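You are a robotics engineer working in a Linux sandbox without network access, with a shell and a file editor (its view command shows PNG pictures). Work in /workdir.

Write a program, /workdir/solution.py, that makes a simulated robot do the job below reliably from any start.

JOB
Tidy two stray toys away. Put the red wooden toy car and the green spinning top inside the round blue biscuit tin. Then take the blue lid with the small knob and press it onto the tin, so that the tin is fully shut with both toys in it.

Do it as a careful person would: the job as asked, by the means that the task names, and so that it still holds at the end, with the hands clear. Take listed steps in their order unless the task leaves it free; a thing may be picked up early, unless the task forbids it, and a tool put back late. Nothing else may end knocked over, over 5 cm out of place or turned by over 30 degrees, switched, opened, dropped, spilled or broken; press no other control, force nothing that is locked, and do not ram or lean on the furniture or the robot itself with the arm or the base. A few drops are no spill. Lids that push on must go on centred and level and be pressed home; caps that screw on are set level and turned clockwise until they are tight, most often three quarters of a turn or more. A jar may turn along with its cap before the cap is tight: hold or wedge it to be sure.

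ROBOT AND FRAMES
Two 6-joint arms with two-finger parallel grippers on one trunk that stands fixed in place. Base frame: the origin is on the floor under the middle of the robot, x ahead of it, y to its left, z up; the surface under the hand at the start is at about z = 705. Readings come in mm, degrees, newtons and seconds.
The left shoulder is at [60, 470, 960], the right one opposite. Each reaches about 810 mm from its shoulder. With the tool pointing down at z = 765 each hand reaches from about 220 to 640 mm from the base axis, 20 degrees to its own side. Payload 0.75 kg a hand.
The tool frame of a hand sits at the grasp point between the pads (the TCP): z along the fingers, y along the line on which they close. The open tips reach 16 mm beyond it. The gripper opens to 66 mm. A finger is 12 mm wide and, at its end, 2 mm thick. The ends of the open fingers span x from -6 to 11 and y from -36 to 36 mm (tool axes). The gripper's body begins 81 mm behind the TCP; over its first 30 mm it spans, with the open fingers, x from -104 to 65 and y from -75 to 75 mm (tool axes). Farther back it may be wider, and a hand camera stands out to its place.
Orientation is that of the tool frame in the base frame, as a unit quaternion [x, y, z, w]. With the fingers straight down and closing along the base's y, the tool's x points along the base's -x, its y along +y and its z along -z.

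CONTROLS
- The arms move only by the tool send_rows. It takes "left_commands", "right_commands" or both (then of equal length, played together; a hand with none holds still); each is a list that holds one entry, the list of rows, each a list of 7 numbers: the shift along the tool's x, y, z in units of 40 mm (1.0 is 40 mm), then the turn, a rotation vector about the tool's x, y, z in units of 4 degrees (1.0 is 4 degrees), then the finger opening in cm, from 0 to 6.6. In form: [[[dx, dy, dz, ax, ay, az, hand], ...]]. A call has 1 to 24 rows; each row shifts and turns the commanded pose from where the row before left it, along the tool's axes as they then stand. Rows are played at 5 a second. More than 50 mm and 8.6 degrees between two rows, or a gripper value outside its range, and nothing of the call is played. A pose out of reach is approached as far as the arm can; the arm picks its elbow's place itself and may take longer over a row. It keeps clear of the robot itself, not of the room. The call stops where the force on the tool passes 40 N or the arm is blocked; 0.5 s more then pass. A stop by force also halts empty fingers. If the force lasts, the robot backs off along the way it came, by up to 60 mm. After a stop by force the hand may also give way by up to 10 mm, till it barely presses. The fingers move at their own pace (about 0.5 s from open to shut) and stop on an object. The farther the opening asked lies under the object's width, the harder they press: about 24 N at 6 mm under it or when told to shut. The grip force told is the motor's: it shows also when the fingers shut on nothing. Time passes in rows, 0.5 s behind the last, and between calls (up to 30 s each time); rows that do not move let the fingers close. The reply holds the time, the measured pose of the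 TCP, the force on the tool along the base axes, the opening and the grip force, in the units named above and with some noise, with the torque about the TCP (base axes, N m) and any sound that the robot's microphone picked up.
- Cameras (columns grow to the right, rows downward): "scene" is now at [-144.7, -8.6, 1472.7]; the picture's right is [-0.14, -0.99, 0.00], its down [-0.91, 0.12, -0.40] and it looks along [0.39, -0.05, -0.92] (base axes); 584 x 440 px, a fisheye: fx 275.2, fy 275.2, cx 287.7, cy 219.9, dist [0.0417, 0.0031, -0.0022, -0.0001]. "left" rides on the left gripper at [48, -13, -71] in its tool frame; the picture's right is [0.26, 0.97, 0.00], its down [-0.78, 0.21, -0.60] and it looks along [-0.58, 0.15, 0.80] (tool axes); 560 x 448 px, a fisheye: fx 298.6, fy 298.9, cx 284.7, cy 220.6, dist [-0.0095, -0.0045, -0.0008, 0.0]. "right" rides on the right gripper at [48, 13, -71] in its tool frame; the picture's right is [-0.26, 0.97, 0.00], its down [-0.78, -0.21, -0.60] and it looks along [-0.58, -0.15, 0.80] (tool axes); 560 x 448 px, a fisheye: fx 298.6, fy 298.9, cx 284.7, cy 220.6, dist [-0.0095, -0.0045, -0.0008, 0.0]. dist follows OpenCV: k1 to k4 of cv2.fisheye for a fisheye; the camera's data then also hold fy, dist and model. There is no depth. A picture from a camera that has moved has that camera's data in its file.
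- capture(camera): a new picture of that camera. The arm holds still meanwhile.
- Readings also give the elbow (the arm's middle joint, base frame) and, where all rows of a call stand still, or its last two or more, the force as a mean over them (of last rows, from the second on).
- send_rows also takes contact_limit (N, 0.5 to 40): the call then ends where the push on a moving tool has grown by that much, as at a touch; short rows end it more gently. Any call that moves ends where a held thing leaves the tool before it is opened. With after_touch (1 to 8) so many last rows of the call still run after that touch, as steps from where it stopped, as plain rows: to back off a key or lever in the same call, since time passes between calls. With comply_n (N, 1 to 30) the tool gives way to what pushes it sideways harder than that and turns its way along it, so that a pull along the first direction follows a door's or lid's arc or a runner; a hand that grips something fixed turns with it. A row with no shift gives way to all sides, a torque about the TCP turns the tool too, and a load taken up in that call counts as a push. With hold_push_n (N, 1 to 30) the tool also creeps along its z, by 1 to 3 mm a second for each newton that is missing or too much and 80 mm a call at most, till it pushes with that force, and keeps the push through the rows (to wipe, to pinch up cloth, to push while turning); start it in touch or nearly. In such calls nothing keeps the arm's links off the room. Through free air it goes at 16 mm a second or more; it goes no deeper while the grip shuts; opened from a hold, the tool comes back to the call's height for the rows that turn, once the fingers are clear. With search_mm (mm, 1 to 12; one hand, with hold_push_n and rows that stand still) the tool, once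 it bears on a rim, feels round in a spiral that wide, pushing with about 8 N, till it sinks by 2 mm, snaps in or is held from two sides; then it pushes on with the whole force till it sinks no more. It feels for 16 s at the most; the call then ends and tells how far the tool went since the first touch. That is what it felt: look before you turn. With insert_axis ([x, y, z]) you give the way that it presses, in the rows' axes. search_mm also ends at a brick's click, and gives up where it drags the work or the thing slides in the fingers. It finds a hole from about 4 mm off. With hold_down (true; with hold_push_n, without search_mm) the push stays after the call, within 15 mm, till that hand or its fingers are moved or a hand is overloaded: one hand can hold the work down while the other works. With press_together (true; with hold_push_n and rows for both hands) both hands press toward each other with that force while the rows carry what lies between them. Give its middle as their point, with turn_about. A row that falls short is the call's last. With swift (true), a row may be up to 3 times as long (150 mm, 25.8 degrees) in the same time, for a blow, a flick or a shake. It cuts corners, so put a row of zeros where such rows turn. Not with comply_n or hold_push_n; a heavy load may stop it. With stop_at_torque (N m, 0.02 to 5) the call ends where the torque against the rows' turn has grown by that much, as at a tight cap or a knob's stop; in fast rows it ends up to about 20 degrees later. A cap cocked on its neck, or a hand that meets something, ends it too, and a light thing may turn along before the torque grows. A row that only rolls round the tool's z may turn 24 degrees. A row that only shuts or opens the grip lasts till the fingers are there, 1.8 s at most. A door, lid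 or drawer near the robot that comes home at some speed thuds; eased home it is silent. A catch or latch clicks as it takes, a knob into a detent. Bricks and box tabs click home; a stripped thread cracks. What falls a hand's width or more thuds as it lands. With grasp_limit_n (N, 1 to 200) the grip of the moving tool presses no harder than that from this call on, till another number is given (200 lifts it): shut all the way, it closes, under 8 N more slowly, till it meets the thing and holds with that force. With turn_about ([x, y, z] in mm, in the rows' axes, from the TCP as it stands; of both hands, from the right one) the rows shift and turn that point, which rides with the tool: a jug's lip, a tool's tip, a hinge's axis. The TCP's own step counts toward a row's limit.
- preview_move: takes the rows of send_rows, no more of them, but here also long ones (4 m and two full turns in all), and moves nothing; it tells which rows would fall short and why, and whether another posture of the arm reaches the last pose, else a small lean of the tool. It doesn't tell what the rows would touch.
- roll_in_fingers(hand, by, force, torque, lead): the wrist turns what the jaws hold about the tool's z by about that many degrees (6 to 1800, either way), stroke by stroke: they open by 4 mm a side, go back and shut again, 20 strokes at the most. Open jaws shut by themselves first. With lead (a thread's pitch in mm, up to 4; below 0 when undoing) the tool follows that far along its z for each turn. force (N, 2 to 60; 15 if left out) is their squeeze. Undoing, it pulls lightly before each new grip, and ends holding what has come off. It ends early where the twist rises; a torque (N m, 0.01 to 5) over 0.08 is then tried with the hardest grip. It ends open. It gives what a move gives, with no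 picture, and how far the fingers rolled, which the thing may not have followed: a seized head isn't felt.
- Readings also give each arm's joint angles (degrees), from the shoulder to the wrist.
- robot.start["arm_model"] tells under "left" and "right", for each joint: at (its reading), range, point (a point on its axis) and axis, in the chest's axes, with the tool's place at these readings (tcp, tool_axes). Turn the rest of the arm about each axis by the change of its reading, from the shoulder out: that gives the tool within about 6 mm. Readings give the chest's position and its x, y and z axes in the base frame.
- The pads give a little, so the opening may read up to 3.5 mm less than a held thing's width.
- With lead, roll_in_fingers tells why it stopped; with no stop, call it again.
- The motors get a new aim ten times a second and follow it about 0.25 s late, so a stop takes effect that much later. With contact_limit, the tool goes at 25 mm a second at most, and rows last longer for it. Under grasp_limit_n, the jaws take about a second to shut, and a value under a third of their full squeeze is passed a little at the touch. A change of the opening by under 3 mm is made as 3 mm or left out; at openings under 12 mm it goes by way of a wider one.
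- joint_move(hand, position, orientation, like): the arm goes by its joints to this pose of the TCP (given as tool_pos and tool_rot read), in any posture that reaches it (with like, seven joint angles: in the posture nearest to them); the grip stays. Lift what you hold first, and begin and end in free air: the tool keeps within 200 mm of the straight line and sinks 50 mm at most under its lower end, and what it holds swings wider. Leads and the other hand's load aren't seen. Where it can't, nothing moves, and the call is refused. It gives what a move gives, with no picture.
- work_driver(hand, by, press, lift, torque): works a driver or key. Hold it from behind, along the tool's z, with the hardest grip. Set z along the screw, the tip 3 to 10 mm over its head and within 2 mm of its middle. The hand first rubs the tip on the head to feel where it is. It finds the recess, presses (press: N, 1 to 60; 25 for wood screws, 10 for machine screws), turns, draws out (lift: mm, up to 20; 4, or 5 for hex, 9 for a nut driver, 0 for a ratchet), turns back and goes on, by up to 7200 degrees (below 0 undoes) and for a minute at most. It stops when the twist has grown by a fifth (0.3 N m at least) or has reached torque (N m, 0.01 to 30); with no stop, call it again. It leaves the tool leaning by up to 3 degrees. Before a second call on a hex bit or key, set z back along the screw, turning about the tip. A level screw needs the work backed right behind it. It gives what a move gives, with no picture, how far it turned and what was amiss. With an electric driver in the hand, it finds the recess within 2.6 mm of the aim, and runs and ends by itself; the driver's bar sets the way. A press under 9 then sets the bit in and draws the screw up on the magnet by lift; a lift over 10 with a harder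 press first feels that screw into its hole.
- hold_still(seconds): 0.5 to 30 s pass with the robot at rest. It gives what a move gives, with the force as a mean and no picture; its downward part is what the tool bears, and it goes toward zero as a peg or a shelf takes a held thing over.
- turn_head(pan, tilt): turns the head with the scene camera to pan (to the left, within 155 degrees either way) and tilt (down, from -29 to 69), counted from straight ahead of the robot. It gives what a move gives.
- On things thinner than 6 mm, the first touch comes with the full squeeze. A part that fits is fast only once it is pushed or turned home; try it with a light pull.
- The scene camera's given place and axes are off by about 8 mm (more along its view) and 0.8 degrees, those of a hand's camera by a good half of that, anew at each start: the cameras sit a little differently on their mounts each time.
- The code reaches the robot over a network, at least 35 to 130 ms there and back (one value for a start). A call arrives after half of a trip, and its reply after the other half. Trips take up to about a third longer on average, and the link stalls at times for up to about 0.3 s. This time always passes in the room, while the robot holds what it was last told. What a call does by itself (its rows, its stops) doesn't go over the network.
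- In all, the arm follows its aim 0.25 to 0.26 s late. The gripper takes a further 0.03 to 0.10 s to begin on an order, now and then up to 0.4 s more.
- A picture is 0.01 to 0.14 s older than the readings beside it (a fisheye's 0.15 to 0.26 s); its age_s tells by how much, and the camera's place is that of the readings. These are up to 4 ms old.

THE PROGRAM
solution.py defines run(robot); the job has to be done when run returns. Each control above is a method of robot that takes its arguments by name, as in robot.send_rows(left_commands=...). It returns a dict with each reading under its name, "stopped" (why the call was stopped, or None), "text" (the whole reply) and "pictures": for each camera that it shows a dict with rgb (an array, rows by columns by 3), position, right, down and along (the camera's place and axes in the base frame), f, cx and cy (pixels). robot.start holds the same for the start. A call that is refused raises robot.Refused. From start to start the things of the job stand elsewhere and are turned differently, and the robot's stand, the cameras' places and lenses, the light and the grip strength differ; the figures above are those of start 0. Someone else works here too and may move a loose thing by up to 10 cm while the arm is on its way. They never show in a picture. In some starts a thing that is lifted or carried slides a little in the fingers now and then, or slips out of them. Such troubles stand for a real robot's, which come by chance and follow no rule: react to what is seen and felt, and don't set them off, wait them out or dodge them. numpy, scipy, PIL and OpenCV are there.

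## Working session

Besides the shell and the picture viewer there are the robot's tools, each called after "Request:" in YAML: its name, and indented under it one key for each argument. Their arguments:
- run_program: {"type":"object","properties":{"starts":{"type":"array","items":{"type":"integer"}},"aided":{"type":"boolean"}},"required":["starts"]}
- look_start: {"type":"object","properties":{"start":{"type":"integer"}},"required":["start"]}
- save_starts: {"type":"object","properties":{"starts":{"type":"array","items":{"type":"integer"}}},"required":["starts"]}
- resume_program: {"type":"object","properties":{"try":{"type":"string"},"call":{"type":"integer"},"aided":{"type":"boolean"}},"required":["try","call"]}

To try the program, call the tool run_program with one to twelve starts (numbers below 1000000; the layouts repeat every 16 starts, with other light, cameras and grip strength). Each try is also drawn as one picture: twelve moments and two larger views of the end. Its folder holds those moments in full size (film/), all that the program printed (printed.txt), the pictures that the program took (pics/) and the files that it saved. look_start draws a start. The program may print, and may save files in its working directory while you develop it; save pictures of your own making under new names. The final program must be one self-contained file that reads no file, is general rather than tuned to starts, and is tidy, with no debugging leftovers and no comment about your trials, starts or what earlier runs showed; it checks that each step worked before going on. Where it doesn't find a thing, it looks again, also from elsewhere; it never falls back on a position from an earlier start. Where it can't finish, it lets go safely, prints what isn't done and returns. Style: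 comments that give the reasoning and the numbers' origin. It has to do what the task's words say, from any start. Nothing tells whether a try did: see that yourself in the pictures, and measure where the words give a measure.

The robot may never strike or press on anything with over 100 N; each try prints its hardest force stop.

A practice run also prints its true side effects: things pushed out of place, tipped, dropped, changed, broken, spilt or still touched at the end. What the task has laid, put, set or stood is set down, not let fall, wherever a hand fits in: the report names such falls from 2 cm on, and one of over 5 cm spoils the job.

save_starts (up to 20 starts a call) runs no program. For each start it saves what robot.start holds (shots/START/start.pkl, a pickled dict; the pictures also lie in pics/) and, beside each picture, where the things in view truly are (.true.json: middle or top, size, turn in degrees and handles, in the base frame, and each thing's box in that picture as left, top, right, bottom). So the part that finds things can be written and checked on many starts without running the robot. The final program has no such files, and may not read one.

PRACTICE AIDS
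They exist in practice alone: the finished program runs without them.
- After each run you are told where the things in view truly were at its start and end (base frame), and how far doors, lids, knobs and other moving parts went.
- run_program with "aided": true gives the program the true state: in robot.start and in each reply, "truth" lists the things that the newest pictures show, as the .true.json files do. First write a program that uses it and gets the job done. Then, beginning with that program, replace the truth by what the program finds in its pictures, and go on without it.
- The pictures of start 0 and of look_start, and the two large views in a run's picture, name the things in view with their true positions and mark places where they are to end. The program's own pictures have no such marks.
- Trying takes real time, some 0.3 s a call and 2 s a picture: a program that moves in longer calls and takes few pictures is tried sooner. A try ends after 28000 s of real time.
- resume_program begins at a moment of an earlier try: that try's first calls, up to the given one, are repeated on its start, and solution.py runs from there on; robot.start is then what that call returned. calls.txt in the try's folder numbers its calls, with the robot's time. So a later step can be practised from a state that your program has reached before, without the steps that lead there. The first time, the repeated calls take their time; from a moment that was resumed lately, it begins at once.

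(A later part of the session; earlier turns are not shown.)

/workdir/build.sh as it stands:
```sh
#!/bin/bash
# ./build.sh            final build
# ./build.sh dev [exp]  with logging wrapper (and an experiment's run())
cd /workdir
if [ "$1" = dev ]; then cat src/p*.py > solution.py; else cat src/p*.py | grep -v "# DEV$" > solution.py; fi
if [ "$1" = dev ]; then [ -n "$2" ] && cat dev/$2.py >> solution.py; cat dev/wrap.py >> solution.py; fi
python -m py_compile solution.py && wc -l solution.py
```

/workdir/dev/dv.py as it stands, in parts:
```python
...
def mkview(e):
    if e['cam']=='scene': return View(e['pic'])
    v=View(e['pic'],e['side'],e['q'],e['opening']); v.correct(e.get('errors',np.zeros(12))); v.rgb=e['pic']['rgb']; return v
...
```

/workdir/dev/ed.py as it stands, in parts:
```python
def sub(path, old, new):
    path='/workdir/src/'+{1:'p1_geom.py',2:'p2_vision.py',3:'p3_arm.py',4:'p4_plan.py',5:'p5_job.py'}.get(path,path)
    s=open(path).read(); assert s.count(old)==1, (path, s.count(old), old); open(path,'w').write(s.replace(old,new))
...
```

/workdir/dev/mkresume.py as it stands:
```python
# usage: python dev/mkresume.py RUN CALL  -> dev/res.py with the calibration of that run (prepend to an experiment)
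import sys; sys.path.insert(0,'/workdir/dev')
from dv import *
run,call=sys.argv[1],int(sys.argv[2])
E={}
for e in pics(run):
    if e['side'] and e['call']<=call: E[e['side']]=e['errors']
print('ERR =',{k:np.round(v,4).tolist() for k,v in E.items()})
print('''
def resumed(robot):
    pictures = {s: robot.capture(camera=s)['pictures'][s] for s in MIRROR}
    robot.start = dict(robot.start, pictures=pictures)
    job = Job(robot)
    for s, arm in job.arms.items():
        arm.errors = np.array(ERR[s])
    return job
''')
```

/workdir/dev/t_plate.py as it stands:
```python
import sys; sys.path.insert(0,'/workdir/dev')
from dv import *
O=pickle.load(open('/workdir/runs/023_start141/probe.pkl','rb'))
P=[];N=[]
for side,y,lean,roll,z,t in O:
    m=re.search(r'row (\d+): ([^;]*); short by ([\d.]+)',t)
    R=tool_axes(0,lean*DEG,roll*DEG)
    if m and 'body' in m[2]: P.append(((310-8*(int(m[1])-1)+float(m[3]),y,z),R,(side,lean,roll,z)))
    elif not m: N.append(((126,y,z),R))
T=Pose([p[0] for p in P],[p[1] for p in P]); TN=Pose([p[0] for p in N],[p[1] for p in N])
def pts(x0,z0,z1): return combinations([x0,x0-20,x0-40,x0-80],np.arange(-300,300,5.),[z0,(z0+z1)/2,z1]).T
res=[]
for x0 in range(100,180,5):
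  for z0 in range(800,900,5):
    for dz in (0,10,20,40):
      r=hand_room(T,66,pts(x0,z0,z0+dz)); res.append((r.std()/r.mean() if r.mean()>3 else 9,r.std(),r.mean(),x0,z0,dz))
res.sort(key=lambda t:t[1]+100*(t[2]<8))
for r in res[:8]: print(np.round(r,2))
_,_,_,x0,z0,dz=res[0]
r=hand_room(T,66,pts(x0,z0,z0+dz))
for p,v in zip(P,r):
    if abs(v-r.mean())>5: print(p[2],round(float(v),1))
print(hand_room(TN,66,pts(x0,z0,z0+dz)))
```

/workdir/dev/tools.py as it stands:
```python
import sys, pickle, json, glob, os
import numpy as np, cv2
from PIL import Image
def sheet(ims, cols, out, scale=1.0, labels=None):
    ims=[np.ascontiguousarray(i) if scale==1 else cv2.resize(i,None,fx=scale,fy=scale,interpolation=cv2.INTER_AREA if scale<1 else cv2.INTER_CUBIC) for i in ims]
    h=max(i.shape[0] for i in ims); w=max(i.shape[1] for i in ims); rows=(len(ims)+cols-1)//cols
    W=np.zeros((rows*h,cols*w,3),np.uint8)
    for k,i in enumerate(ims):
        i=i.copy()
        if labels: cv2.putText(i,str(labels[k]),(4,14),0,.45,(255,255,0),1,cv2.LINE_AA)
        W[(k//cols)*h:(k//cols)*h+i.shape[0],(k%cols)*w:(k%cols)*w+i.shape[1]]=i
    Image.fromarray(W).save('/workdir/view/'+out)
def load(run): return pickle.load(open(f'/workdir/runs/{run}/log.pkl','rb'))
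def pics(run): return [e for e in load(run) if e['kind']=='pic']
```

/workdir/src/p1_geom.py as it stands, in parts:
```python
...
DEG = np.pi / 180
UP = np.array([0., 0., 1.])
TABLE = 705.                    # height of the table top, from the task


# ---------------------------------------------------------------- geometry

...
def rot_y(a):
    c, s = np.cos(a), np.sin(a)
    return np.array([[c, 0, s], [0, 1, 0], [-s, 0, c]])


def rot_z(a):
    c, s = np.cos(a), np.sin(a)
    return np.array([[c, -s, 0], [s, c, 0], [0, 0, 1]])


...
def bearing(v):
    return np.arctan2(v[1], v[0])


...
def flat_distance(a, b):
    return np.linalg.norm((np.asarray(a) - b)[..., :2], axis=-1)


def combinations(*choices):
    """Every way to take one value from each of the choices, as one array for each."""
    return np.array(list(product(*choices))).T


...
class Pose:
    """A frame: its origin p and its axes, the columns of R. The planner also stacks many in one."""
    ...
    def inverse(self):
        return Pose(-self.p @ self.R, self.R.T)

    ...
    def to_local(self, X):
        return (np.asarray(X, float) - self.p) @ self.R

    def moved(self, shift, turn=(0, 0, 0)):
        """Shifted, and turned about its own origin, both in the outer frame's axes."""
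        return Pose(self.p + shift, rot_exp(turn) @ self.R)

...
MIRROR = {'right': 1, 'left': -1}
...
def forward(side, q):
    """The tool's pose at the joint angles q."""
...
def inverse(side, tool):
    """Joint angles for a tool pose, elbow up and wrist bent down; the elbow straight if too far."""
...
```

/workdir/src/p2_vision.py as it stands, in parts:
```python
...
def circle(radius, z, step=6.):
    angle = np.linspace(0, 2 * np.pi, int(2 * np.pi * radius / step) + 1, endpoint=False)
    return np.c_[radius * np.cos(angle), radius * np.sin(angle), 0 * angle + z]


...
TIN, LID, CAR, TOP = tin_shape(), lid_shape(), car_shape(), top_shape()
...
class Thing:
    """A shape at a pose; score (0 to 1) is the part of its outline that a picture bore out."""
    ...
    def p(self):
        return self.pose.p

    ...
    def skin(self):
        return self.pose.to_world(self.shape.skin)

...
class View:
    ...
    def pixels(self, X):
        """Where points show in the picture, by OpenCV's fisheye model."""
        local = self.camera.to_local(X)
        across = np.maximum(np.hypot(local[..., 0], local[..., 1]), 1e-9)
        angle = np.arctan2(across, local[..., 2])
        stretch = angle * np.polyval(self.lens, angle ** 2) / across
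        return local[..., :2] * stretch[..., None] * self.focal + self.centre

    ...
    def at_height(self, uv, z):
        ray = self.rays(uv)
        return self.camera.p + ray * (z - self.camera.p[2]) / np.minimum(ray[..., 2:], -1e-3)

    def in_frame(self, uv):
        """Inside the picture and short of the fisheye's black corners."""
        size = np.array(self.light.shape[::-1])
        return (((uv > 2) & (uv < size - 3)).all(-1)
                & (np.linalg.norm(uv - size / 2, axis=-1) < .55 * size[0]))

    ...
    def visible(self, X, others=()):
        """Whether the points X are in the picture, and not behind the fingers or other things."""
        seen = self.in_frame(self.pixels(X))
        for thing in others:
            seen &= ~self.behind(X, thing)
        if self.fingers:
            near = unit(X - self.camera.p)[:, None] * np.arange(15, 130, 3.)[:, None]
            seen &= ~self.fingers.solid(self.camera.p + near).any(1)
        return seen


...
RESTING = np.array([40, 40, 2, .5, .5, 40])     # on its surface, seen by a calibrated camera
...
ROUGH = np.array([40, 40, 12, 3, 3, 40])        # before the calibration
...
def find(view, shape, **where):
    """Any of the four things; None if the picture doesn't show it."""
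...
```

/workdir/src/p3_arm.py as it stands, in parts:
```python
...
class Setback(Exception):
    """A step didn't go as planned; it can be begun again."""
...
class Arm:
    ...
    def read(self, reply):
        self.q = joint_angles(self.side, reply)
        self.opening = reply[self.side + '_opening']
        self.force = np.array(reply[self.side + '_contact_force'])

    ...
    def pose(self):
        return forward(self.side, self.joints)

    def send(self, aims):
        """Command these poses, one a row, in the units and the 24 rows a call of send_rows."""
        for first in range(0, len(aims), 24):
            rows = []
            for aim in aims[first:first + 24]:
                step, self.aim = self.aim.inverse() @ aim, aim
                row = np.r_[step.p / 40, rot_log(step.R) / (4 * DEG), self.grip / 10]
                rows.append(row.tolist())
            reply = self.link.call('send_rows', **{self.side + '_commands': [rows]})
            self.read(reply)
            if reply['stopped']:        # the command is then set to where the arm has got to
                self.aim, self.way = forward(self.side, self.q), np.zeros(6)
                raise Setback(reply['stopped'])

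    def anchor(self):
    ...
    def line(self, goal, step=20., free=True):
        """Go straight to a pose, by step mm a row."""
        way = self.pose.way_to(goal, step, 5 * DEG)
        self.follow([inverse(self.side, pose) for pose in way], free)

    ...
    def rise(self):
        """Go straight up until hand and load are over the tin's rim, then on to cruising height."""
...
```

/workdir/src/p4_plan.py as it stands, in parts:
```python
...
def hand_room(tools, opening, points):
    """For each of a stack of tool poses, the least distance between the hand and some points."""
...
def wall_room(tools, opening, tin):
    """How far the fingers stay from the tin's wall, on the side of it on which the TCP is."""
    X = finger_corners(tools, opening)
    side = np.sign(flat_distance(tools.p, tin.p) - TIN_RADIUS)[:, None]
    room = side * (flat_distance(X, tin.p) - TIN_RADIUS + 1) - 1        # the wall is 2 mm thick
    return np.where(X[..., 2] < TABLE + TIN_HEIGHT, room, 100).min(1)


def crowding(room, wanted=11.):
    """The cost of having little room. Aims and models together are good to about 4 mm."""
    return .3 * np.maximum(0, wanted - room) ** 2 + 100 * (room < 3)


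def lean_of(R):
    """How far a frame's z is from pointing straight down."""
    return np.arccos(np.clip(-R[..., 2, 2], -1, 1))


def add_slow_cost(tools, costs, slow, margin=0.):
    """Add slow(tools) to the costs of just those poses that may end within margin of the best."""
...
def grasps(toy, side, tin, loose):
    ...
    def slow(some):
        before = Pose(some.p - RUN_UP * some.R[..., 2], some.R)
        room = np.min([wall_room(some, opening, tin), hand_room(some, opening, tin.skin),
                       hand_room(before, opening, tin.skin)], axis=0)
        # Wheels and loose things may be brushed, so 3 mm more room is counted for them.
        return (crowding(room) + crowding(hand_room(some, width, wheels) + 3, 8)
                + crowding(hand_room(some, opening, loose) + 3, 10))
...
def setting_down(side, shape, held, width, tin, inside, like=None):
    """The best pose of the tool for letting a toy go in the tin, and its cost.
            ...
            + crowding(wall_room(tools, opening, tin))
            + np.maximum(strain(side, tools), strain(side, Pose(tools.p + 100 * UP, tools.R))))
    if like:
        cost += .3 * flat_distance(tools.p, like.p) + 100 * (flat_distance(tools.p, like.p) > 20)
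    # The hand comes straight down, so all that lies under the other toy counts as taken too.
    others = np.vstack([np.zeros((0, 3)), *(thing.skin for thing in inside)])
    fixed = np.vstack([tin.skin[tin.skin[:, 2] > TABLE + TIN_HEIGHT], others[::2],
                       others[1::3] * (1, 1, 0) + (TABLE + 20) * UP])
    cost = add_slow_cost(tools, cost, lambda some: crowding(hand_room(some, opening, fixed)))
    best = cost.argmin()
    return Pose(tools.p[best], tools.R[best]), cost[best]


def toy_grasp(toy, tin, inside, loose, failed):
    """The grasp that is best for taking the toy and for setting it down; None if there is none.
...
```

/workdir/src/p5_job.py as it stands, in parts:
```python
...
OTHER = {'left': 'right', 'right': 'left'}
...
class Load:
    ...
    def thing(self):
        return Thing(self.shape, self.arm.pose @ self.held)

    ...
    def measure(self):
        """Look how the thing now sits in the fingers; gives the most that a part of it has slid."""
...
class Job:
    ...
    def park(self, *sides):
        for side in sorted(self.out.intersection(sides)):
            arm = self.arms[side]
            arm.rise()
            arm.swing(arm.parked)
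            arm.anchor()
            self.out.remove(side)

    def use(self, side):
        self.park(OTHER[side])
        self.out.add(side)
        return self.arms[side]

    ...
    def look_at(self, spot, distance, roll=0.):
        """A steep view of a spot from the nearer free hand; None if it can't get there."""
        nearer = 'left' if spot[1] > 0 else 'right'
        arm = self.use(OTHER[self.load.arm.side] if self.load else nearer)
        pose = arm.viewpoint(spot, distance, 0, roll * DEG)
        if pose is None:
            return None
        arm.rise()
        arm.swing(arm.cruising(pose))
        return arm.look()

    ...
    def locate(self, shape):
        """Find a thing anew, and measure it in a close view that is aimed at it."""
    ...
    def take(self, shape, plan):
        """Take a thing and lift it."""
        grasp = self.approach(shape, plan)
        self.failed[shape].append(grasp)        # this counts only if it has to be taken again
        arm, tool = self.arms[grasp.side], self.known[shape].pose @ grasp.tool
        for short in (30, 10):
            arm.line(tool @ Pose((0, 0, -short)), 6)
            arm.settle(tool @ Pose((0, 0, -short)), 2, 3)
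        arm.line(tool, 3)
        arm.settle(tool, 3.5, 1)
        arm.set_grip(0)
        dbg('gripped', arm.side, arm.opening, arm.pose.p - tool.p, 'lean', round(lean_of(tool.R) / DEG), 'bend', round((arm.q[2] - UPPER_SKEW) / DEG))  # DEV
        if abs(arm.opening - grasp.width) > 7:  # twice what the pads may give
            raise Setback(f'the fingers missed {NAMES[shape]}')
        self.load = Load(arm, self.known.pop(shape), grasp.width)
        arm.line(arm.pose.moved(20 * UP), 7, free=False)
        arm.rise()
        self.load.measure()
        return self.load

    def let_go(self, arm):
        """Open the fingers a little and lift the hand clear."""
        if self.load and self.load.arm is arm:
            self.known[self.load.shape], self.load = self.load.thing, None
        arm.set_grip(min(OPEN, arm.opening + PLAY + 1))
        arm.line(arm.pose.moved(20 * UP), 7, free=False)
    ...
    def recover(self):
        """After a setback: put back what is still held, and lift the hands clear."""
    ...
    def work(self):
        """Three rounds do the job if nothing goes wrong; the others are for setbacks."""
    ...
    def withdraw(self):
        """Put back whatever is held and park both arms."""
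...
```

```bash
cd /workdir && cat > /tmp/pl.py <<'E'
import sys; sys.path.insert(0,'/workdir/dev')
from dv import *
P={e['call']:e for e in pics('022_start141')}
ims=[]
for c in (66,98,105,107,110,122,101,94,30):
    e=P[c]; v=mkview(e); im=np.ascontiguousarray(np.clip(e['pic']['rgb']*1.8,0,255).astype(np.uint8))
    for x,z,col in ((160,833,(255,0,255)),(160,813,(0,255,255)),(215,705,(0,255,0))):
        X=combinations([x],np.arange(-500,500,15.),[z]).T
        X=X[v.camera.to_local(X)[:,2]>0]
        for u in v.pixels(X): cv2.circle(im,(int(round(u[0])),int(round(u[1]))),1,col,-1)
    ims.append(cv2.resize(im,(560,448)))
from PIL import Image
Image.fromarray(np.vstack([np.hstack(ims[k:k+3]) for k in (0,3,6)])).save('/tmp/s.png')
E
python3 /tmp/pl.py
python3 - <<'E'
import json,glob
for s in range(16):
    try: T=[t for c in ('scene','left','right') for t in json.load(open(f'/workdir/shots/{s}/pics/000_{c}.true.json'))['things']]
    except Exception as e: print(s,e); continue
    g=lambda n:[(t['centre'][:2],t['yaw']) for t in T if t['name']==n and t['centre'][1]>-450][:1]
    print(s,g('toy car'),g('spinning top'),g('biscuit tin'))
E
```

```text
0 [([428.0, 160.0], -3.0)] [([469.0, -43.0], -75.0)] [([297.0, -135.0], 88.0)]
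1 [([438.0, 84.0], 165.0)] [([483.0, -77.0], 167.0)] [([330.0, -80.0], -90.0)]
2 [([419.0, 165.0], 120.0)] [([521.0, -5.0], 141.0)] [([361.0, -60.0], -89.0)]
3 [([455.0, 175.0], -8.0)] [([520.0, -12.0], 119.0)] [([330.0, -130.0], -90.0)]
4 [([474.0, 109.0], -56.0)] [([585.0, -30.0], 92.0)] [([382.0, -113.0], 6.0)]
5 [([425.0, 210.0], -6.0)] [([539.0, -31.0], 1.0)] [([335.0, -109.0], -178.0)]
6 [([345.0, 43.0], -33.0)] [([500.0, -80.0], -74.0)] [([330.0, -130.0], -90.0)]
7 [([345.0, 195.0], 136.0)] [([468.0, 24.0], -98.0)] [([315.0, -78.0], -1.0)]
8 [([362.0, 228.0], -120.0)] [([524.0, 37.0], -98.0)] [([381.0, -5.0], 91.0)]
9 [([366.0, 210.0], -159.0)] [([553.0, 56.0], 174.0)] [([375.0, -11.0], 167.0)]
10 [([367.0, 306.0], -143.0)] [([553.0, 72.0], 95.0)] [([330.0, -30.0], -90.0)]
11 [([465.0, 205.0], -112.0)] [([485.0, -31.0], -42.0)] [([294.0, -106.0], 2.0)]
12 [([340.0, 177.0], -87.0)] [([520.0, 42.0], 41.0)] [([324.0, -66.0], 83.0)]
13 [([357.0, 145.0], 16.0)] [([510.0, 3.0], 3.0)] [([330.0, -80.0], -90.0)]
14 [([343.0, 103.0], 127.0)] [([518.0, 11.0], 2.0)] [([330.0, -80.0], -90.0)]
15 [([317.0, 154.0], 147.0)] [([501.0, -60.0], -158.0)] [([327.0, -69.0], 84.0)]
```

View /tmp/s.png

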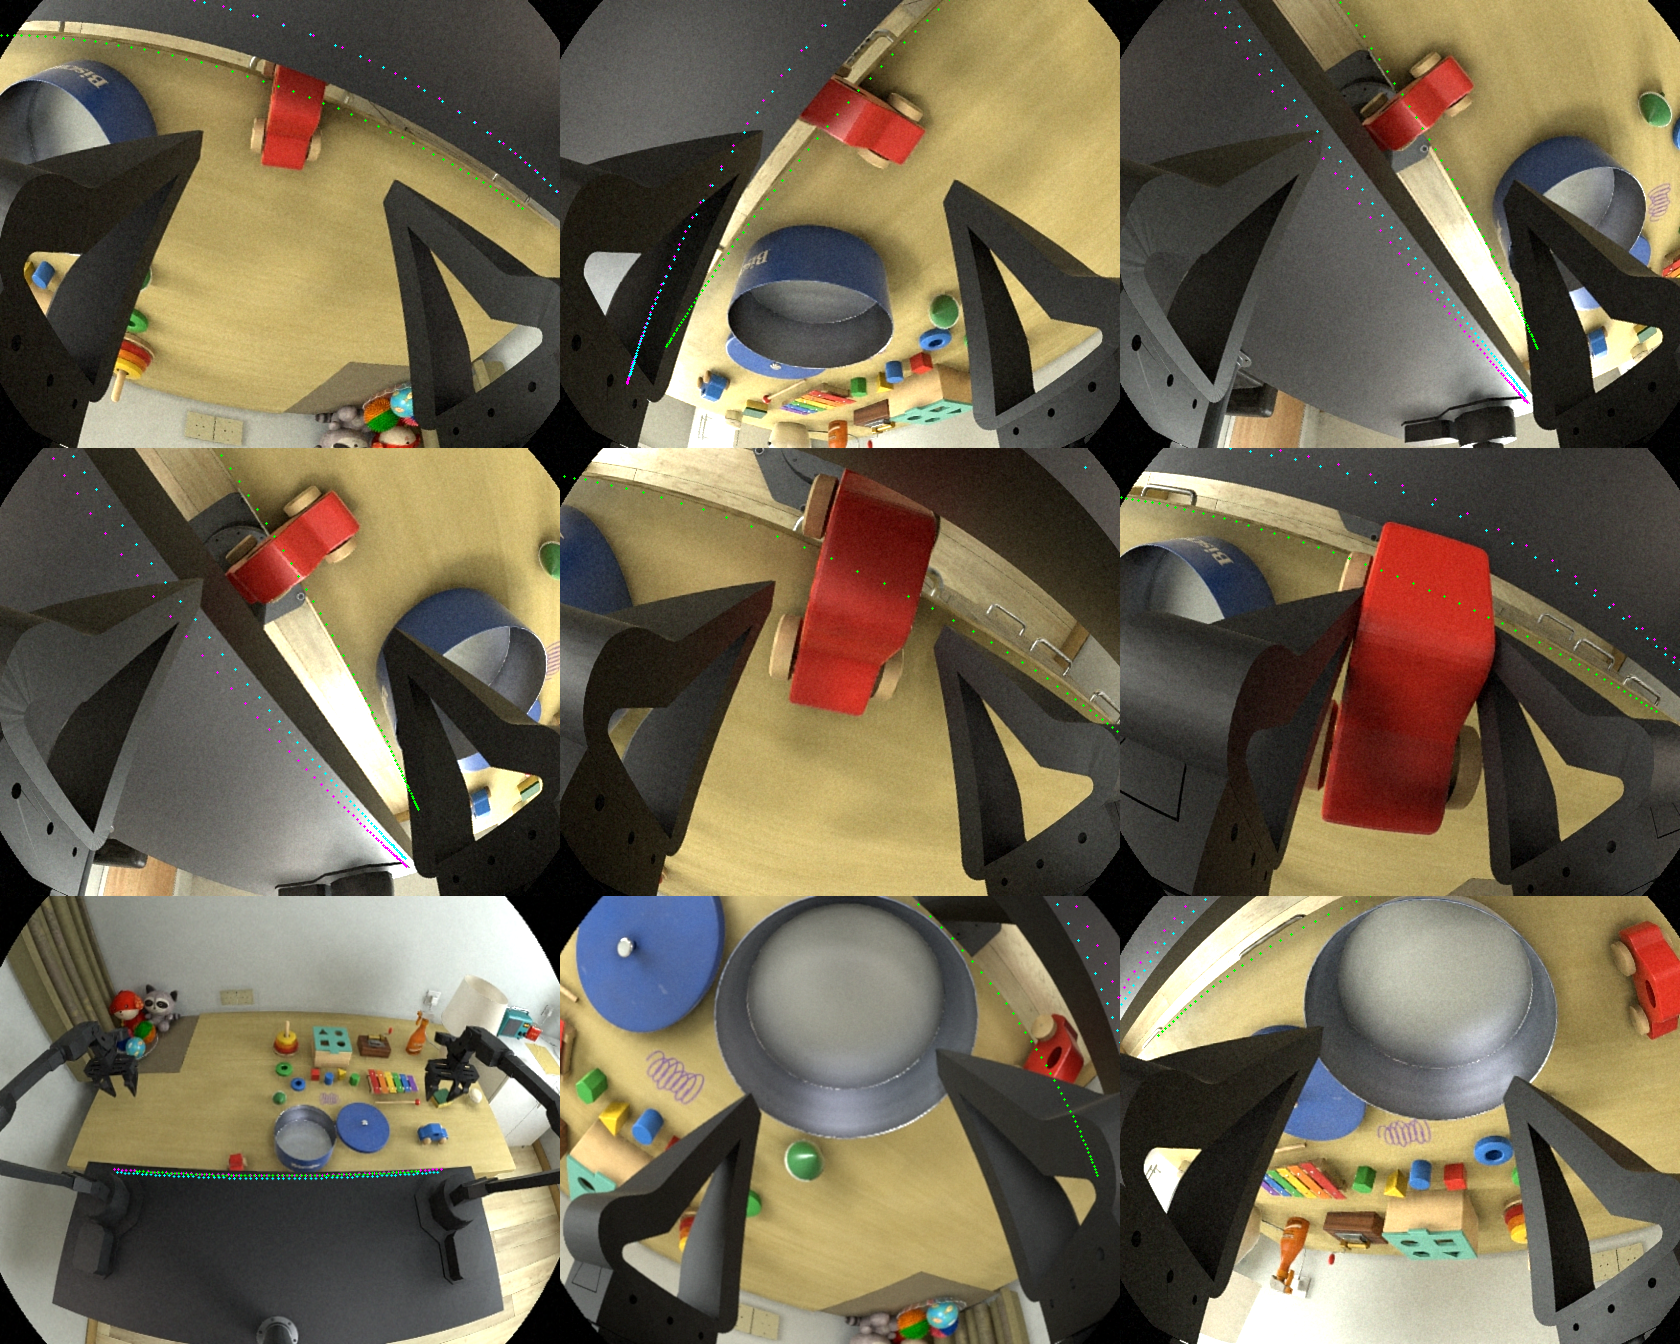

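```bash
cd /workdir && rm -rf dev/src_022 && cp -r src dev/src_022 && cat dev/ed.py && python3 - <<'E'
import sys; sys.path.insert(0,'/workdir/dev')
from ed import *
sub(1,"""TABLE = 705.                    # height of the table top, from the task
""","""TABLE = 705.                    # height of the table top, from the task
# The arms stand on a plate whose front edge, measured in pictures, is close to that of the table.
PLATE_FRONT, PLATE_TOP = 170., 833.
""")
sub(2,'''        """Whether the points X are in the picture, and not behind the fingers or other things."""
        seen = self.in_frame(self.pixels(X))
''','''        """Whether the points X are in the picture, and not behind the robot or other things."""
        uv = self.pixels(X)
        seen = self.in_frame(uv)
        if self.camera.p[2] > PLATE_TOP:
            seen &= (X[:, 2] > PLATE_TOP) | (self.at_height(uv, PLATE_TOP)[:, 0] > PLATE_FRONT)
''')
E
cat > /tmp/e1.py <<'E'
import sys; sys.path.insert(0,'/workdir/dev')
from dv import *
P={e['call']:e for e in pics('022_start141')}
import time
for c in (53,56,58,60,62,64,66,70,75,98,101,103,105,107,110):
    e=P[c]; v=mkview(e); t0=time.time()
    t=find(v,CAR,slack=RESTING if v.side else ROUGH)
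    print(c,e['cam'],t and (t.middle,round(t.score,2),'yaw',round(bearing(t.pose.R[:,0])/DEG),'tilt',round(lean_of(-t.pose.R)/DEG)),round(time.time()-t0,1))
E
python3 /tmp/e1.py
```

```text
def sub(path, old, new):
    path='/workdir/src/'+{1:'p1_geom.py',2:'p2_vision.py',3:'p3_arm.py',4:'p4_plan.py',5:'p5_job.py'}.get(path,path)
    s=open(path).read(); assert s.count(old)==1, (path, s.count(old), old); open(path,'w').write(s.replace(old,new))
def between(path, start, end, new):
    path='/workdir/src/'+{1:'p1_geom.py',2:'p2_vision.py',3:'p3_arm.py',4:'p4_plan.py',5:'p5_job.py'}.get(path,path)
    s=open(path).read(); assert s.count(start)==1, (path, s.count(start), start); a=s.index(start); b=s.index(end,a) if end else len(s); open(path,'w').write(s[:a]+new+s[b:])
53 left None 1.3
56 scene (array([212.3, 121.9, 737.6]), np.float64(0.78), 'yaw', -171, 'tilt', 1) 1.3
58 left (array([220.6, 134.7, 739.4]), np.float64(0.93), 'yaw', 7, 'tilt', 0) 0.5
60 left None 2.0
62 left None 0.0
64 left (array([221.5, 129.2, 739.6]), np.float64(0.8), 'yaw', 13, 'tilt', 0) 1.1
66 left (array([249.6, 137.5, 724.1]), np.float64(0.87), 'yaw', -167, 'tilt', 49) 0.7
70 left (array([216.3, 131.3, 731.4]), np.float64(0.94), 'yaw', 12, 'tilt', 14) 0.8
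75 left (array([214.3, 130.8, 730.7]), np.float64(0.9), 'yaw', 12, 'tilt', 16) 0.7
98 left None 1.1
101 scene (array([212.6, 122.3, 737.2]), np.float64(0.78), 'yaw', -171, 'tilt', 1) 0.8
103 left (array([215.1, 130.4, 728.5]), np.float64(0.78), 'yaw', -172, 'tilt', 160) 1.9
105 left (array([217.8, 131.5, 730.9]), np.float64(0.9), 'yaw', 11, 'tilt', 13) 0.8
107 left (array([217.6, 131.8, 732.2]), np.float64(0.93), 'yaw', 11, 'tilt', 13) 1.0
110 left None 1.5
```

```bash
cd /workdir && cat > /tmp/e2.py <<'E'
exec(open('/workdir/dev/t_plate.py').read().split('res=[]')[0])
H0=HAND.copy()
E_=combinations([170.],np.arange(-300,300,12.),(770,800,833)).T
res=[]
for x0 in (-106,-115,-125,-135,-145):
  for z0 in (-130,-150,-170,-190):
    for z1 in (-81,-100,-120):
      HAND=np.concatenate([H0,[[(x0,-25,z0),(-30,25,z1)]]])
      r=hand_room(T,66,E_); res.append((r.max(),r.std(),r.mean(),(r==0).sum(),x0,z0,z1))
res.sort(key=lambda t:(round(t[0]),t[3]))
for r in res[:10]: print(np.round(r,1))
x0,z0,z1=res[0][4:]
HAND=np.concatenate([H0,[[(x0,-25,z0),(-30,25,z1)]]]); r=hand_room(T,66,E_)
print(np.round(np.sort(r)))
for p,v in zip(P,r):
    if v>12: print(p[2],round(float(v),1))
E
python3 /tmp/e2.py
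```

```text
[  39.8    3.9    7.5    4.  -106.  -130.   -81. ]
[  39.8    3.9    7.5    4.  -106.  -130.  -100. ]
[  39.8    3.9    7.5    4.  -106.  -130.  -120. ]
[  39.8    3.9    7.5    4.  -106.  -150.   -81. ]
[  39.8    3.9    7.5    4.  -106.  -150.  -100. ]
[  39.8    3.9    7.5    4.  -106.  -150.  -120. ]
[  39.8    3.9    7.5    4.  -106.  -170.   -81. ]
[  39.8    3.9    7.5    4.  -106.  -170.  -100. ]
[  39.8    3.9    7.5    4.  -106.  -170.  -120. ]
[  39.8    3.9    7.5    4.  -106.  -190.   -81. ]
[ 0.  0.  0.  0.  1.  1.  1.  1.  2.  3.  3.  4.  4.  4.  4.  4.  4.  4.  5.  5.  5.  5.  5.  5.  5.  5.  5.  5.  5.  5.  5.  5.  6.  6.  6.  6.  6.  6.  6.  6.  6.  6.
  6.  6.  6.  6.  6.  6.  6.  6.  6.  6.  6.  6.  7.  7.  7.  7.  7.  7.  7.  7.  7.  7.  7.  7.  7.  7.  7.  8.  8.  8.  8.  8.  8.  8.  8.  8.  8.  8.  8.  8.  8.  8.
  8.  8.  8.  8.  8.  8.  8.  8.  8.  8.  8.  9.  9.  9.  9.  9.  9.  9.  9.  9.  9.  9.  9.  9.  9.  9.  9.  9.  9.  9. 10. 10. 10. 10. 10. 10. 10. 10. 10. 10. 10. 10.
 10. 11. 11. 11. 11. 11. 11. 12. 12. 12. 12. 12. 12. 12. 12. 14. 15. 40.]
('left', -30, 90, 850) 14.1
('left', -30, -90, 850) 15.0
('left', -15, 45, 850) 12.2
('left', -15, -45, 850) 12.4
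('left', 20, 180, 735) 39.8
('left', 20, 180, 770) 12.5
```

```bash
cd /workdir && python3 - <<'E'
import sys; sys.path.insert(0,'/workdir/dev')
from ed import *
sub(4,'''def crowding(room, wanted=11.):''','''def plate_room(tools, opening):
    """How far a hand that comes down stays from the plate, less 12 mm that the robot keeps free."""
    edge = combinations([PLATE_FRONT], range(-600, 601, 12), PLATE_TOP - np.r_[0, 33, 66]).T
    return hand_room(tools, opening, edge[flat_distance(edge, tools.p[0]) < 220]) - 12


def crowding(room, wanted=11.):''')
sub(4,'''        room = np.min([wall_room(some, opening, tin), hand_room(some, opening, tin.skin),
                       hand_room(before, opening, tin.skin)], axis=0)
''','''        room = np.min([wall_room(some, opening, tin), hand_room(some, opening, tin.skin),
                       hand_room(before, opening, tin.skin), plate_room(some, opening)], axis=0)
''')
sub(4,'''    cost = add_slow_cost(tools, cost, lambda some: crowding(hand_room(some, opening, fixed)))
''','''    cost = add_slow_cost(tools, cost, lambda some: crowding(
        np.minimum(hand_room(some, opening, fixed), plate_room(some, opening))))
''')
sub(3,'''            if reply['stopped']:        # the command is then set to where the arm has got to
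                self.aim, self.way = forward(self.side, self.q), np.zeros(6)
                raise Setback(reply['stopped'])
''','''            stop = reply['stopped'] or 'out of reach' in reply['text'] and 'a move fell short'
            if stop:                    # the command is then set to where the arm has got to
                self.aim, self.way = forward(self.side, self.q), np.zeros(6)
                raise Setback(stop)
''')
sub(5,'''        arm = self.use(OTHER[self.load.arm.side] if self.load else nearer)
        pose =''','''        arm = self.use(OTHER[self.load.arm.side] if self.load else nearer)
        if spot[0] < PLATE_FRONT + 110:     # this roll brings the camera out from over the plate
            roll = -70 * MIRROR[arm.side]
        pose =''')
sub(5,'''        arm.line(arm.pose.moved(20 * UP), 7, free=False)
        arm.rise()
        self.load.measure()
''','''        arm.line(arm.pose.moved(20 * UP), 7, free=False)
        # What juts over the table's edge, 45 mm before the plate, is drawn in: it would catch on
        # the plate, and could not be put back.
        jut = PLATE_FRONT + 45 - self.load.thing.skin[:, 0].min()
        if jut > 0:
            self.load.home = self.load.home.moved((jut, 0, 0))
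            arm.line(arm.pose.moved((jut, 0, 10)), 7, free=False)
        arm.rise()
        self.load.measure()
''')
E
cat > /tmp/e3.py <<'E'
import sys; sys.path.insert(0,'/workdir/dev')
from dv import *
import time
tin=Thing(TIN,Pose((330,-80,TABLE)))
for x,y,yaw,tilt in [(217,130,11,14),(230,130,-33,10),(240,300,-143,0),(255,130,11,0),(270,130,50,0),(230,200,147,-12),(215,120,0,15),(260,200,90,0),(280,60,-33,0)]:
    R=rot_z(yaw*DEG)@rot_y(-tilt*DEG); car=Thing(CAR,Pose(np.array((x,y,738.5-abs(tilt)*.5))-R@CAR.middle,R))
    t0=time.time(); g=toy_grasp(car,tin,[],np.zeros((0,3)),[])
    if g:
        tool=car.pose@g.tool; T=Pose([tool.p],[tool.R])
        print((x,y,yaw,tilt),g.side,round(g.cost,1),'z',np.round(tool.R[:,2],2).tolist(),'x',np.round(tool.R[:,0],2).tolist(),'room',plate_room(T,58),round(setting_down(g.side,CAR,g.tool.inverse(),g.width,tin,[])[1],1),round(time.time()-t0,1))
    else: print((x,y,yaw,tilt),None)
E
python3 /tmp/e3.py
```

```text
(217, 130, 11, 14) left 3.4 z [-0.52, -0.1, -0.85] x [-0.83, -0.16, 0.53] room [10.4] 25.3 0.1
(230, 130, -33, 10) left 3.0 z [-0.39, 0.26, -0.88] x [-0.74, 0.48, 0.47] room [12.2] 13.7 0.1
(240, 300, -143, 0) left 1.7 z [-0.22, -0.17, -0.96] x [-0.77, -0.58, 0.28] room [12.2] 5.6 0.5
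(255, 130, 11, 0) left 0.8 z [-0.14, -0.03, -0.99] x [-0.97, -0.19, 0.14] room [12.9] 6.2 0.7
(270, 130, 50, 0) left 1.3 z [-0.13, -0.16, -0.98] x [0.63, 0.75, -0.21] room [11.6] 5.4 0.8
(230, 200, 147, -12) left 2.5 z [-0.34, 0.22, -0.91] x [-0.77, 0.5, 0.41] room [11.] 10.8 0.1
(215, 120, 0, 15) left 3.4 z [-0.53, 0.0, -0.85] x [-0.85, 0.0, 0.53] room [12.] 24.9 0.1
(260, 200, 90, 0) left 19.2 z [0.0, 0.0, -1.0] x [0.0, 1.0, 0.0] room [3.] 6.6 1.1
(280, 60, -33, 0) left 1.5 z [0.17, -0.11, -0.98] x [-0.82, 0.53, -0.21] room [15.8] 6.2 0.3
```

```bash
cd /workdir && ./build.sh dev && python3 dev/t_plan.py 0 4 6 13 2>&1 | tail -20
```

```text
1801 solution.py
0 649 l c1 ln12 rm100 z35 b64 > c13 ln25 rm10 off41 b38 gap0 1s | top 591 656 y -75 w 97 r c2 ln7 rm12 z26 b41 > c2 ln15 rm12 off48 b97 gap0 3s
4 666 l c1 ln12 rm86 z35 b67 > c19 ln25 rm9 off35 b31 gap0 1s | top 685 725 y 92 w 121 r c26 ln32 rm7 z31 b33 > c2 ln0 rm14 off41 b62 gap0 1s
6 657 r c6 ln0 rm12 z36 b29 > c2 ln0 rm13 off28 b84 gap0 1s | top 587 704 y -74 w 79 r c4 ln5 rm9 z26 b38 > c5 ln0 rm10 off39 b91 gap6 3s
13 612 l c1 ln12 rm61 z37 b82 > c5 ln15 rm11 off30 b42 gap-0 1s | top 652 648 y 3 w 100 l c9 ln25 rm13 z31 b40 > c5 ln20 rm9 off39 b36 gap-0 2s
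```

Request:
run_program:
  starts: [141]
  aided: true

```text
start 141: the program ran to its end; ended at 265 s after 164 calls; force stops 0; side effects: none; picture: runs/024_start141/film.png
truly, at the start (base frame, mm): toy car middle [357.0, 145.0, 736.0], turned 16.0 degrees; biscuit tin middle [330.0, -80.0, 747.0], turned -90.0 degrees; spinning top middle [510.0, 3.0, 728.0], turned 3.0 degrees; rear wheels of the red toy car middle [322.0, 135.0, 721.0], turned to -0.0 degrees (shut 0.0, open 360.0); front wheels of the red toy car middle [392.0, 155.0, 721.0], turned to -0.0 degrees (shut 0.0, open 360.0); lid middle [400.0, -300.0, 722.0], turned -90.0 degrees; blue stacking ring middle [585.0, -70.0, 714.0], turned -90.0 degrees
truly, at the end (base frame, mm): biscuit tin middle [330.0, -80.0, 747.0], turned -90.0 degrees; rear wheels of the blue toy car middle [360.0, -538.0, 721.0], turned to 0.0 degrees (shut 0.0, open 360.0); toy car middle [360.0, -574.0, 736.0], turned -90.0 degrees; front wheels of the blue toy car middle [360.0, -610.0, 721.0], turned to 0.0 degrees (shut 0.0, open 360.0); glockenspiel mallet middle [512.0, -470.0, 713.0], turned -90.0 degrees; toy glockenspiel middle [600.0, -470.0, 718.0], turned -90.0 degrees; lid middle [330.0, -79.0, 794.0], turned -60.0 degrees; green hexagon block middle [608.0, -299.0, 724.0], turned -39.0 degrees; sponge middle [535.0, -685.0, 721.0]; middle birch drawer middle [381.0, -278.0, 591.0], slid to 0.0 (shut 0.0, open 304.0)
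truly, parts that move: rear wheels of the red toy car turns from 0 (shut) to 360 (open) degrees: -0 at the start, -5.4 to 0.6 on the way, -5.4 at the end; front wheels of the red toy car turns from 0 (shut) to 360 (open) degrees: -0 at the start, -2.5 to 0.2 on the way, -0.6 at the end; rear wheels of the blue toy car turns from 0 (shut) to 360 (open) degrees: 0 at the start, 0 to 0 on the way, 0 at the end; front wheels of the blue toy car turns from 0 (shut) to 360 (open) degrees: 0 at the start, 0 to 0 on the way, 0 at the end; middle birch drawer slides from 0 (shut) to 304 (open) mm: 0 at the start, 0 to 0 on the way, 0 at the end; left birch drawer slides from 0 (shut) to 304 (open) mm: 0 at the start, 0 to 0 on the way, 0 at the end; shape sorter lid turns from 0 (shut) to 115 (open) degrees: -0 at the start, -0 to -0 on the way, -0 at the end
[144] !!  snap
[160] end [((1.8), (0.2)), ((-1.6), (2.2))] True TRUE [0. 1. 47.] tilt 0
```

```bash
cd /workdir && python3 dev/mkresume.py 022_start141 41 > dev/exp14.py && cat >> dev/exp14.py <<'E'

def run(robot):
    job = resumed(robot); job.slack = RESTING
    job.recover(); job.park('left', 'right')
    job.locate(TIN); job.locate(LID)
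    job.known[CAR] = Thing(CAR, Pose((358, 144, TABLE), rot_z(16 * DEG)), .8)
    job.work(); job.withdraw()
E
./build.sh dev exp14
```

```text
1818 solution.py
```

Request:
resume_program:
  try: "022_start141"
  call: 41
  aided: true

```text
start 141: the program ran to its end; ended at 324 s after 162 calls; force stops 0; side effects: none; picture: runs/025_start141/film.png
truly, at the start (base frame, mm): toy car middle [357.0, 145.0, 736.0], turned 16.0 degrees; biscuit tin middle [330.0, -80.0, 747.0], turned -90.0 degrees; spinning top middle [510.0, 3.0, 728.0], turned 3.0 degrees; rear wheels of the red toy car middle [322.0, 135.0, 721.0], turned to -0.0 degrees (shut 0.0, open 360.0); front wheels of the red toy car middle [392.0, 155.0, 721.0], turned to -0.0 degrees (shut 0.0, open 360.0); lid middle [400.0, -300.0, 722.0], turned -90.0 degrees; blue stacking ring middle [585.0, -70.0, 714.0], turned -90.0 degrees
truly, at the end (base frame, mm): biscuit tin middle [330.0, -80.0, 747.0], turned -90.0 degrees; rear wheels of the blue toy car middle [360.0, -538.0, 721.0], turned to 0.0 degrees (shut 0.0, open 360.0); toy car middle [360.0, -574.0, 736.0], turned -90.0 degrees; front wheels of the blue toy car middle [360.0, -610.0, 721.0], turned to 0.0 degrees (shut 0.0, open 360.0); glockenspiel mallet middle [512.0, -470.0, 713.0], turned -90.0 degrees; toy glockenspiel middle [600.0, -470.0, 718.0], turned -90.0 degrees; lid middle [330.0, -80.0, 793.0], turned -60.0 degrees; green hexagon block middle [608.0, -299.0, 724.0], turned -39.0 degrees; sponge middle [535.0, -685.0, 721.0]; middle birch drawer middle [381.0, -278.0, 591.0], slid to 0.0 (shut 0.0, open 304.0)
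truly, parts that move: rear wheels of the red toy car turns from 0 (shut) to 360 (open) degrees: -0 at the start, -716.9 to -0 on the way, -716.3 at the end; front wheels of the red toy car turns from 0 (shut) to 360 (open) degrees: -0 at the start, -449.7 to -0 on the way, -448.6 at the end; rear wheels of the blue toy car turns from 0 (shut) to 360 (open) degrees: 0 at the start, 0 to 0 on the way, 0 at the end; front wheels of the blue toy car turns from 0 (shut) to 360 (open) degrees: 0 at the start, 0 to 0 on the way, 0 at the end; left birch drawer slides from 0 (shut) to 304 (open) mm: 0 at the start, 0 to 0 on the way, 0 at the end; middle birch drawer slides from 0 (shut) to 304 (open) mm: 0 at the start, 0 to 0 on the way, 0 at the end; shape sorter lid turns from 0 (shut) to 115 (open) degrees: -0 at the start, -0 to -0 on the way, -0 at the end
[149] !!  snap
[158] end [((-0.5), (0.3)), ((-2.1), (2.3))] True TRUE [0. 0. 46.] tilt 0
```

```bash
cd /workdir && cat runs/025_start141/dbg.txt | cut -c1-190 | head -40; python3 - <<'E'
import pickle
L=pickle.load(open('/workdir/runs/025_start141/log.pkl','rb'))
last=None
for e in L:
    T=e.get('truth') if e['kind']=='pic' else None
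    for t in T or []:
        if t['name']=='toy car' and t['centre'][1]>-450:
            s=(t['centre'],t.get('yaw'),t.get('tilt'))
            if s!=last: print(e['call'],e['cam'],*s)
            last=s
E
```

```text
[15] locate the tin [316.1 -92. 760.2] (([333.4, -79.3, 746.2]), (0.99)) err [3.4 0.7]
[22] locate the lid [388. -317.9 717.9] (([402.9, -299.6, 711.]), (1.0)) err [2.9 0.4]
[24] locate the tin [333.4 -79.3 746.2] (([332. , -79.1, 746.]), (0.99)) err [2. 0.9]
[28] locate the red car [358. 144. 739.2] None
[35] locate the red car [212.8 122.6 737.6] (([220.3, 132.5, 734.]), (0.86)) err [3.3 2.5]
[38] last look 4 (([1.8, -1.8, -2.]), 2, (0.78))
[42] gripped left 37.4 [-0.9 1.1 -1.6] lean 32 bend 94
[47] held [0.7 1.2 1.6] [ 2.8 -10.9 0.2] 0.89 37.4
[47] place 15 (35, ([15.7, 21.7, 17.2]), 'bend', 61)
[52] watch [1.5 0.2 1.7] 0.99 err [3.4 1.]
[53] held [2. -0. -0.5] [0.4 -0.4 -0.] 0.89 37.4
[55] watch [1.5 0.2 1.8] 0.81 err [3.4 1.]
[56] held [-0.3 0.2 -0.1] [-0.4 0.3 -0.1] 0.89 37.4
[59] down [0.2 -1.4 0.2] [-7. 19.4 6.]
[68] locate the tin [332. -79.1 746.] (([332.6, -79.3, 745.9]), (1.0)) err [2.6 0.7]
[68] in tin the red car [24.9 18.3 25.] (([18.5, 14.5, 38.3]), (0.97))
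[73] locate the green top [340. 0. 705.] None
[79] locate the green top [520. 0. 705.] (([510.5, 4.6, 724.5]), (0.91)) err [0.5 1.6]
[82] last look 9 (([3.7, -1.1, -2.6]), 0, (0.84))
[86] gripped left 48.6 [0.7 -0.2 -0.] lean 22 bend 37
[90] held [-3.6 -1. 3.7] [0.5 -2.7 0.6] 0.66 48.6
[90] place 6 (30, ([ 4.4, -57.4, 42.7]), 'bend', 43)
[95] watch [0.6 0.4 1.1] 0.96 err [3.3 1.2]
[96] held [0. -0.1 0.7] [0.7 -1. -0.] 0.86 48.6
[98] watch [0.4 0.4 2.8] 0.79 err [2.9 0.7]
[99] held [0.2 0.2 -0.2] [0.2 0.6 0.3] 0.81 48.6
[102] down [-1.6 -0.6 1.3] [-11.9 24.4 7.]
[110] locate the tin [332.6 -79.3 745.9] (([332.4, -79.3, 746.1]), (1.0)) err [2.4 0.7]
[110] in tin the red car [24.6 18.5 25.] (([18.5, 14.6, 38.]), (0.97))
[110] in tin the green top [ 2.1 -67.5 25.] (([ 7.7, -65.5, 22.8]), (0.77))
[112] locate the lid [402.9 -299.6 711.] (([402.4, -299.5, 711.1]), (1.0)) err [2.4 0.5]
[115] last look 0 (([-0.2, 0.7, 0.7]), 0, (0.96))
[119] gripped right 18.5 [0.7 0.1 0.2] lean 0 bend 101
[123] held [0.2 -1.1 2.] [0.1 0.3 -0.] 0.84 18.5
[128] held [-1.5 -0.7 -0.2] [0.2 -0.9 -0.] 1.0 18.5
[129] watch [-0.3 0.3 2.7] 0.98 err [2. 1.3]
[131] held [-0.4 -0. 0.2] [0.4 -0.4 0.] 0.98 18.5
[132] watch [-0.5 0.4 1.8] 0.98 err [2. 1.2]
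[132] offset [1.5 0.4 95.5] kin [0.1 0.4 98.8] TRUE [1. 1. 72.] tilt 0
[140] hover [-0.1 0.1 85.7] TRUE [0. 0. 62.] tilt 1
11 scene [217.0, 130.0, 728.0] 11.0 14
47 left [271.0, 135.0, 873.0] 11.0 14
52 right [348.0, -66.0, 856.0] 146.0 14
55 right [349.0, -66.0, 796.0] 146.0 14
68 right [349.0, -65.0, 740.0] 146.0 0
140 left [348.0, -66.0, 740.0] 146.0 0
142 right [348.0, -65.0, 740.0] 146.0 0
157 right [349.0, -65.0, 740.0] 146.0 0
```

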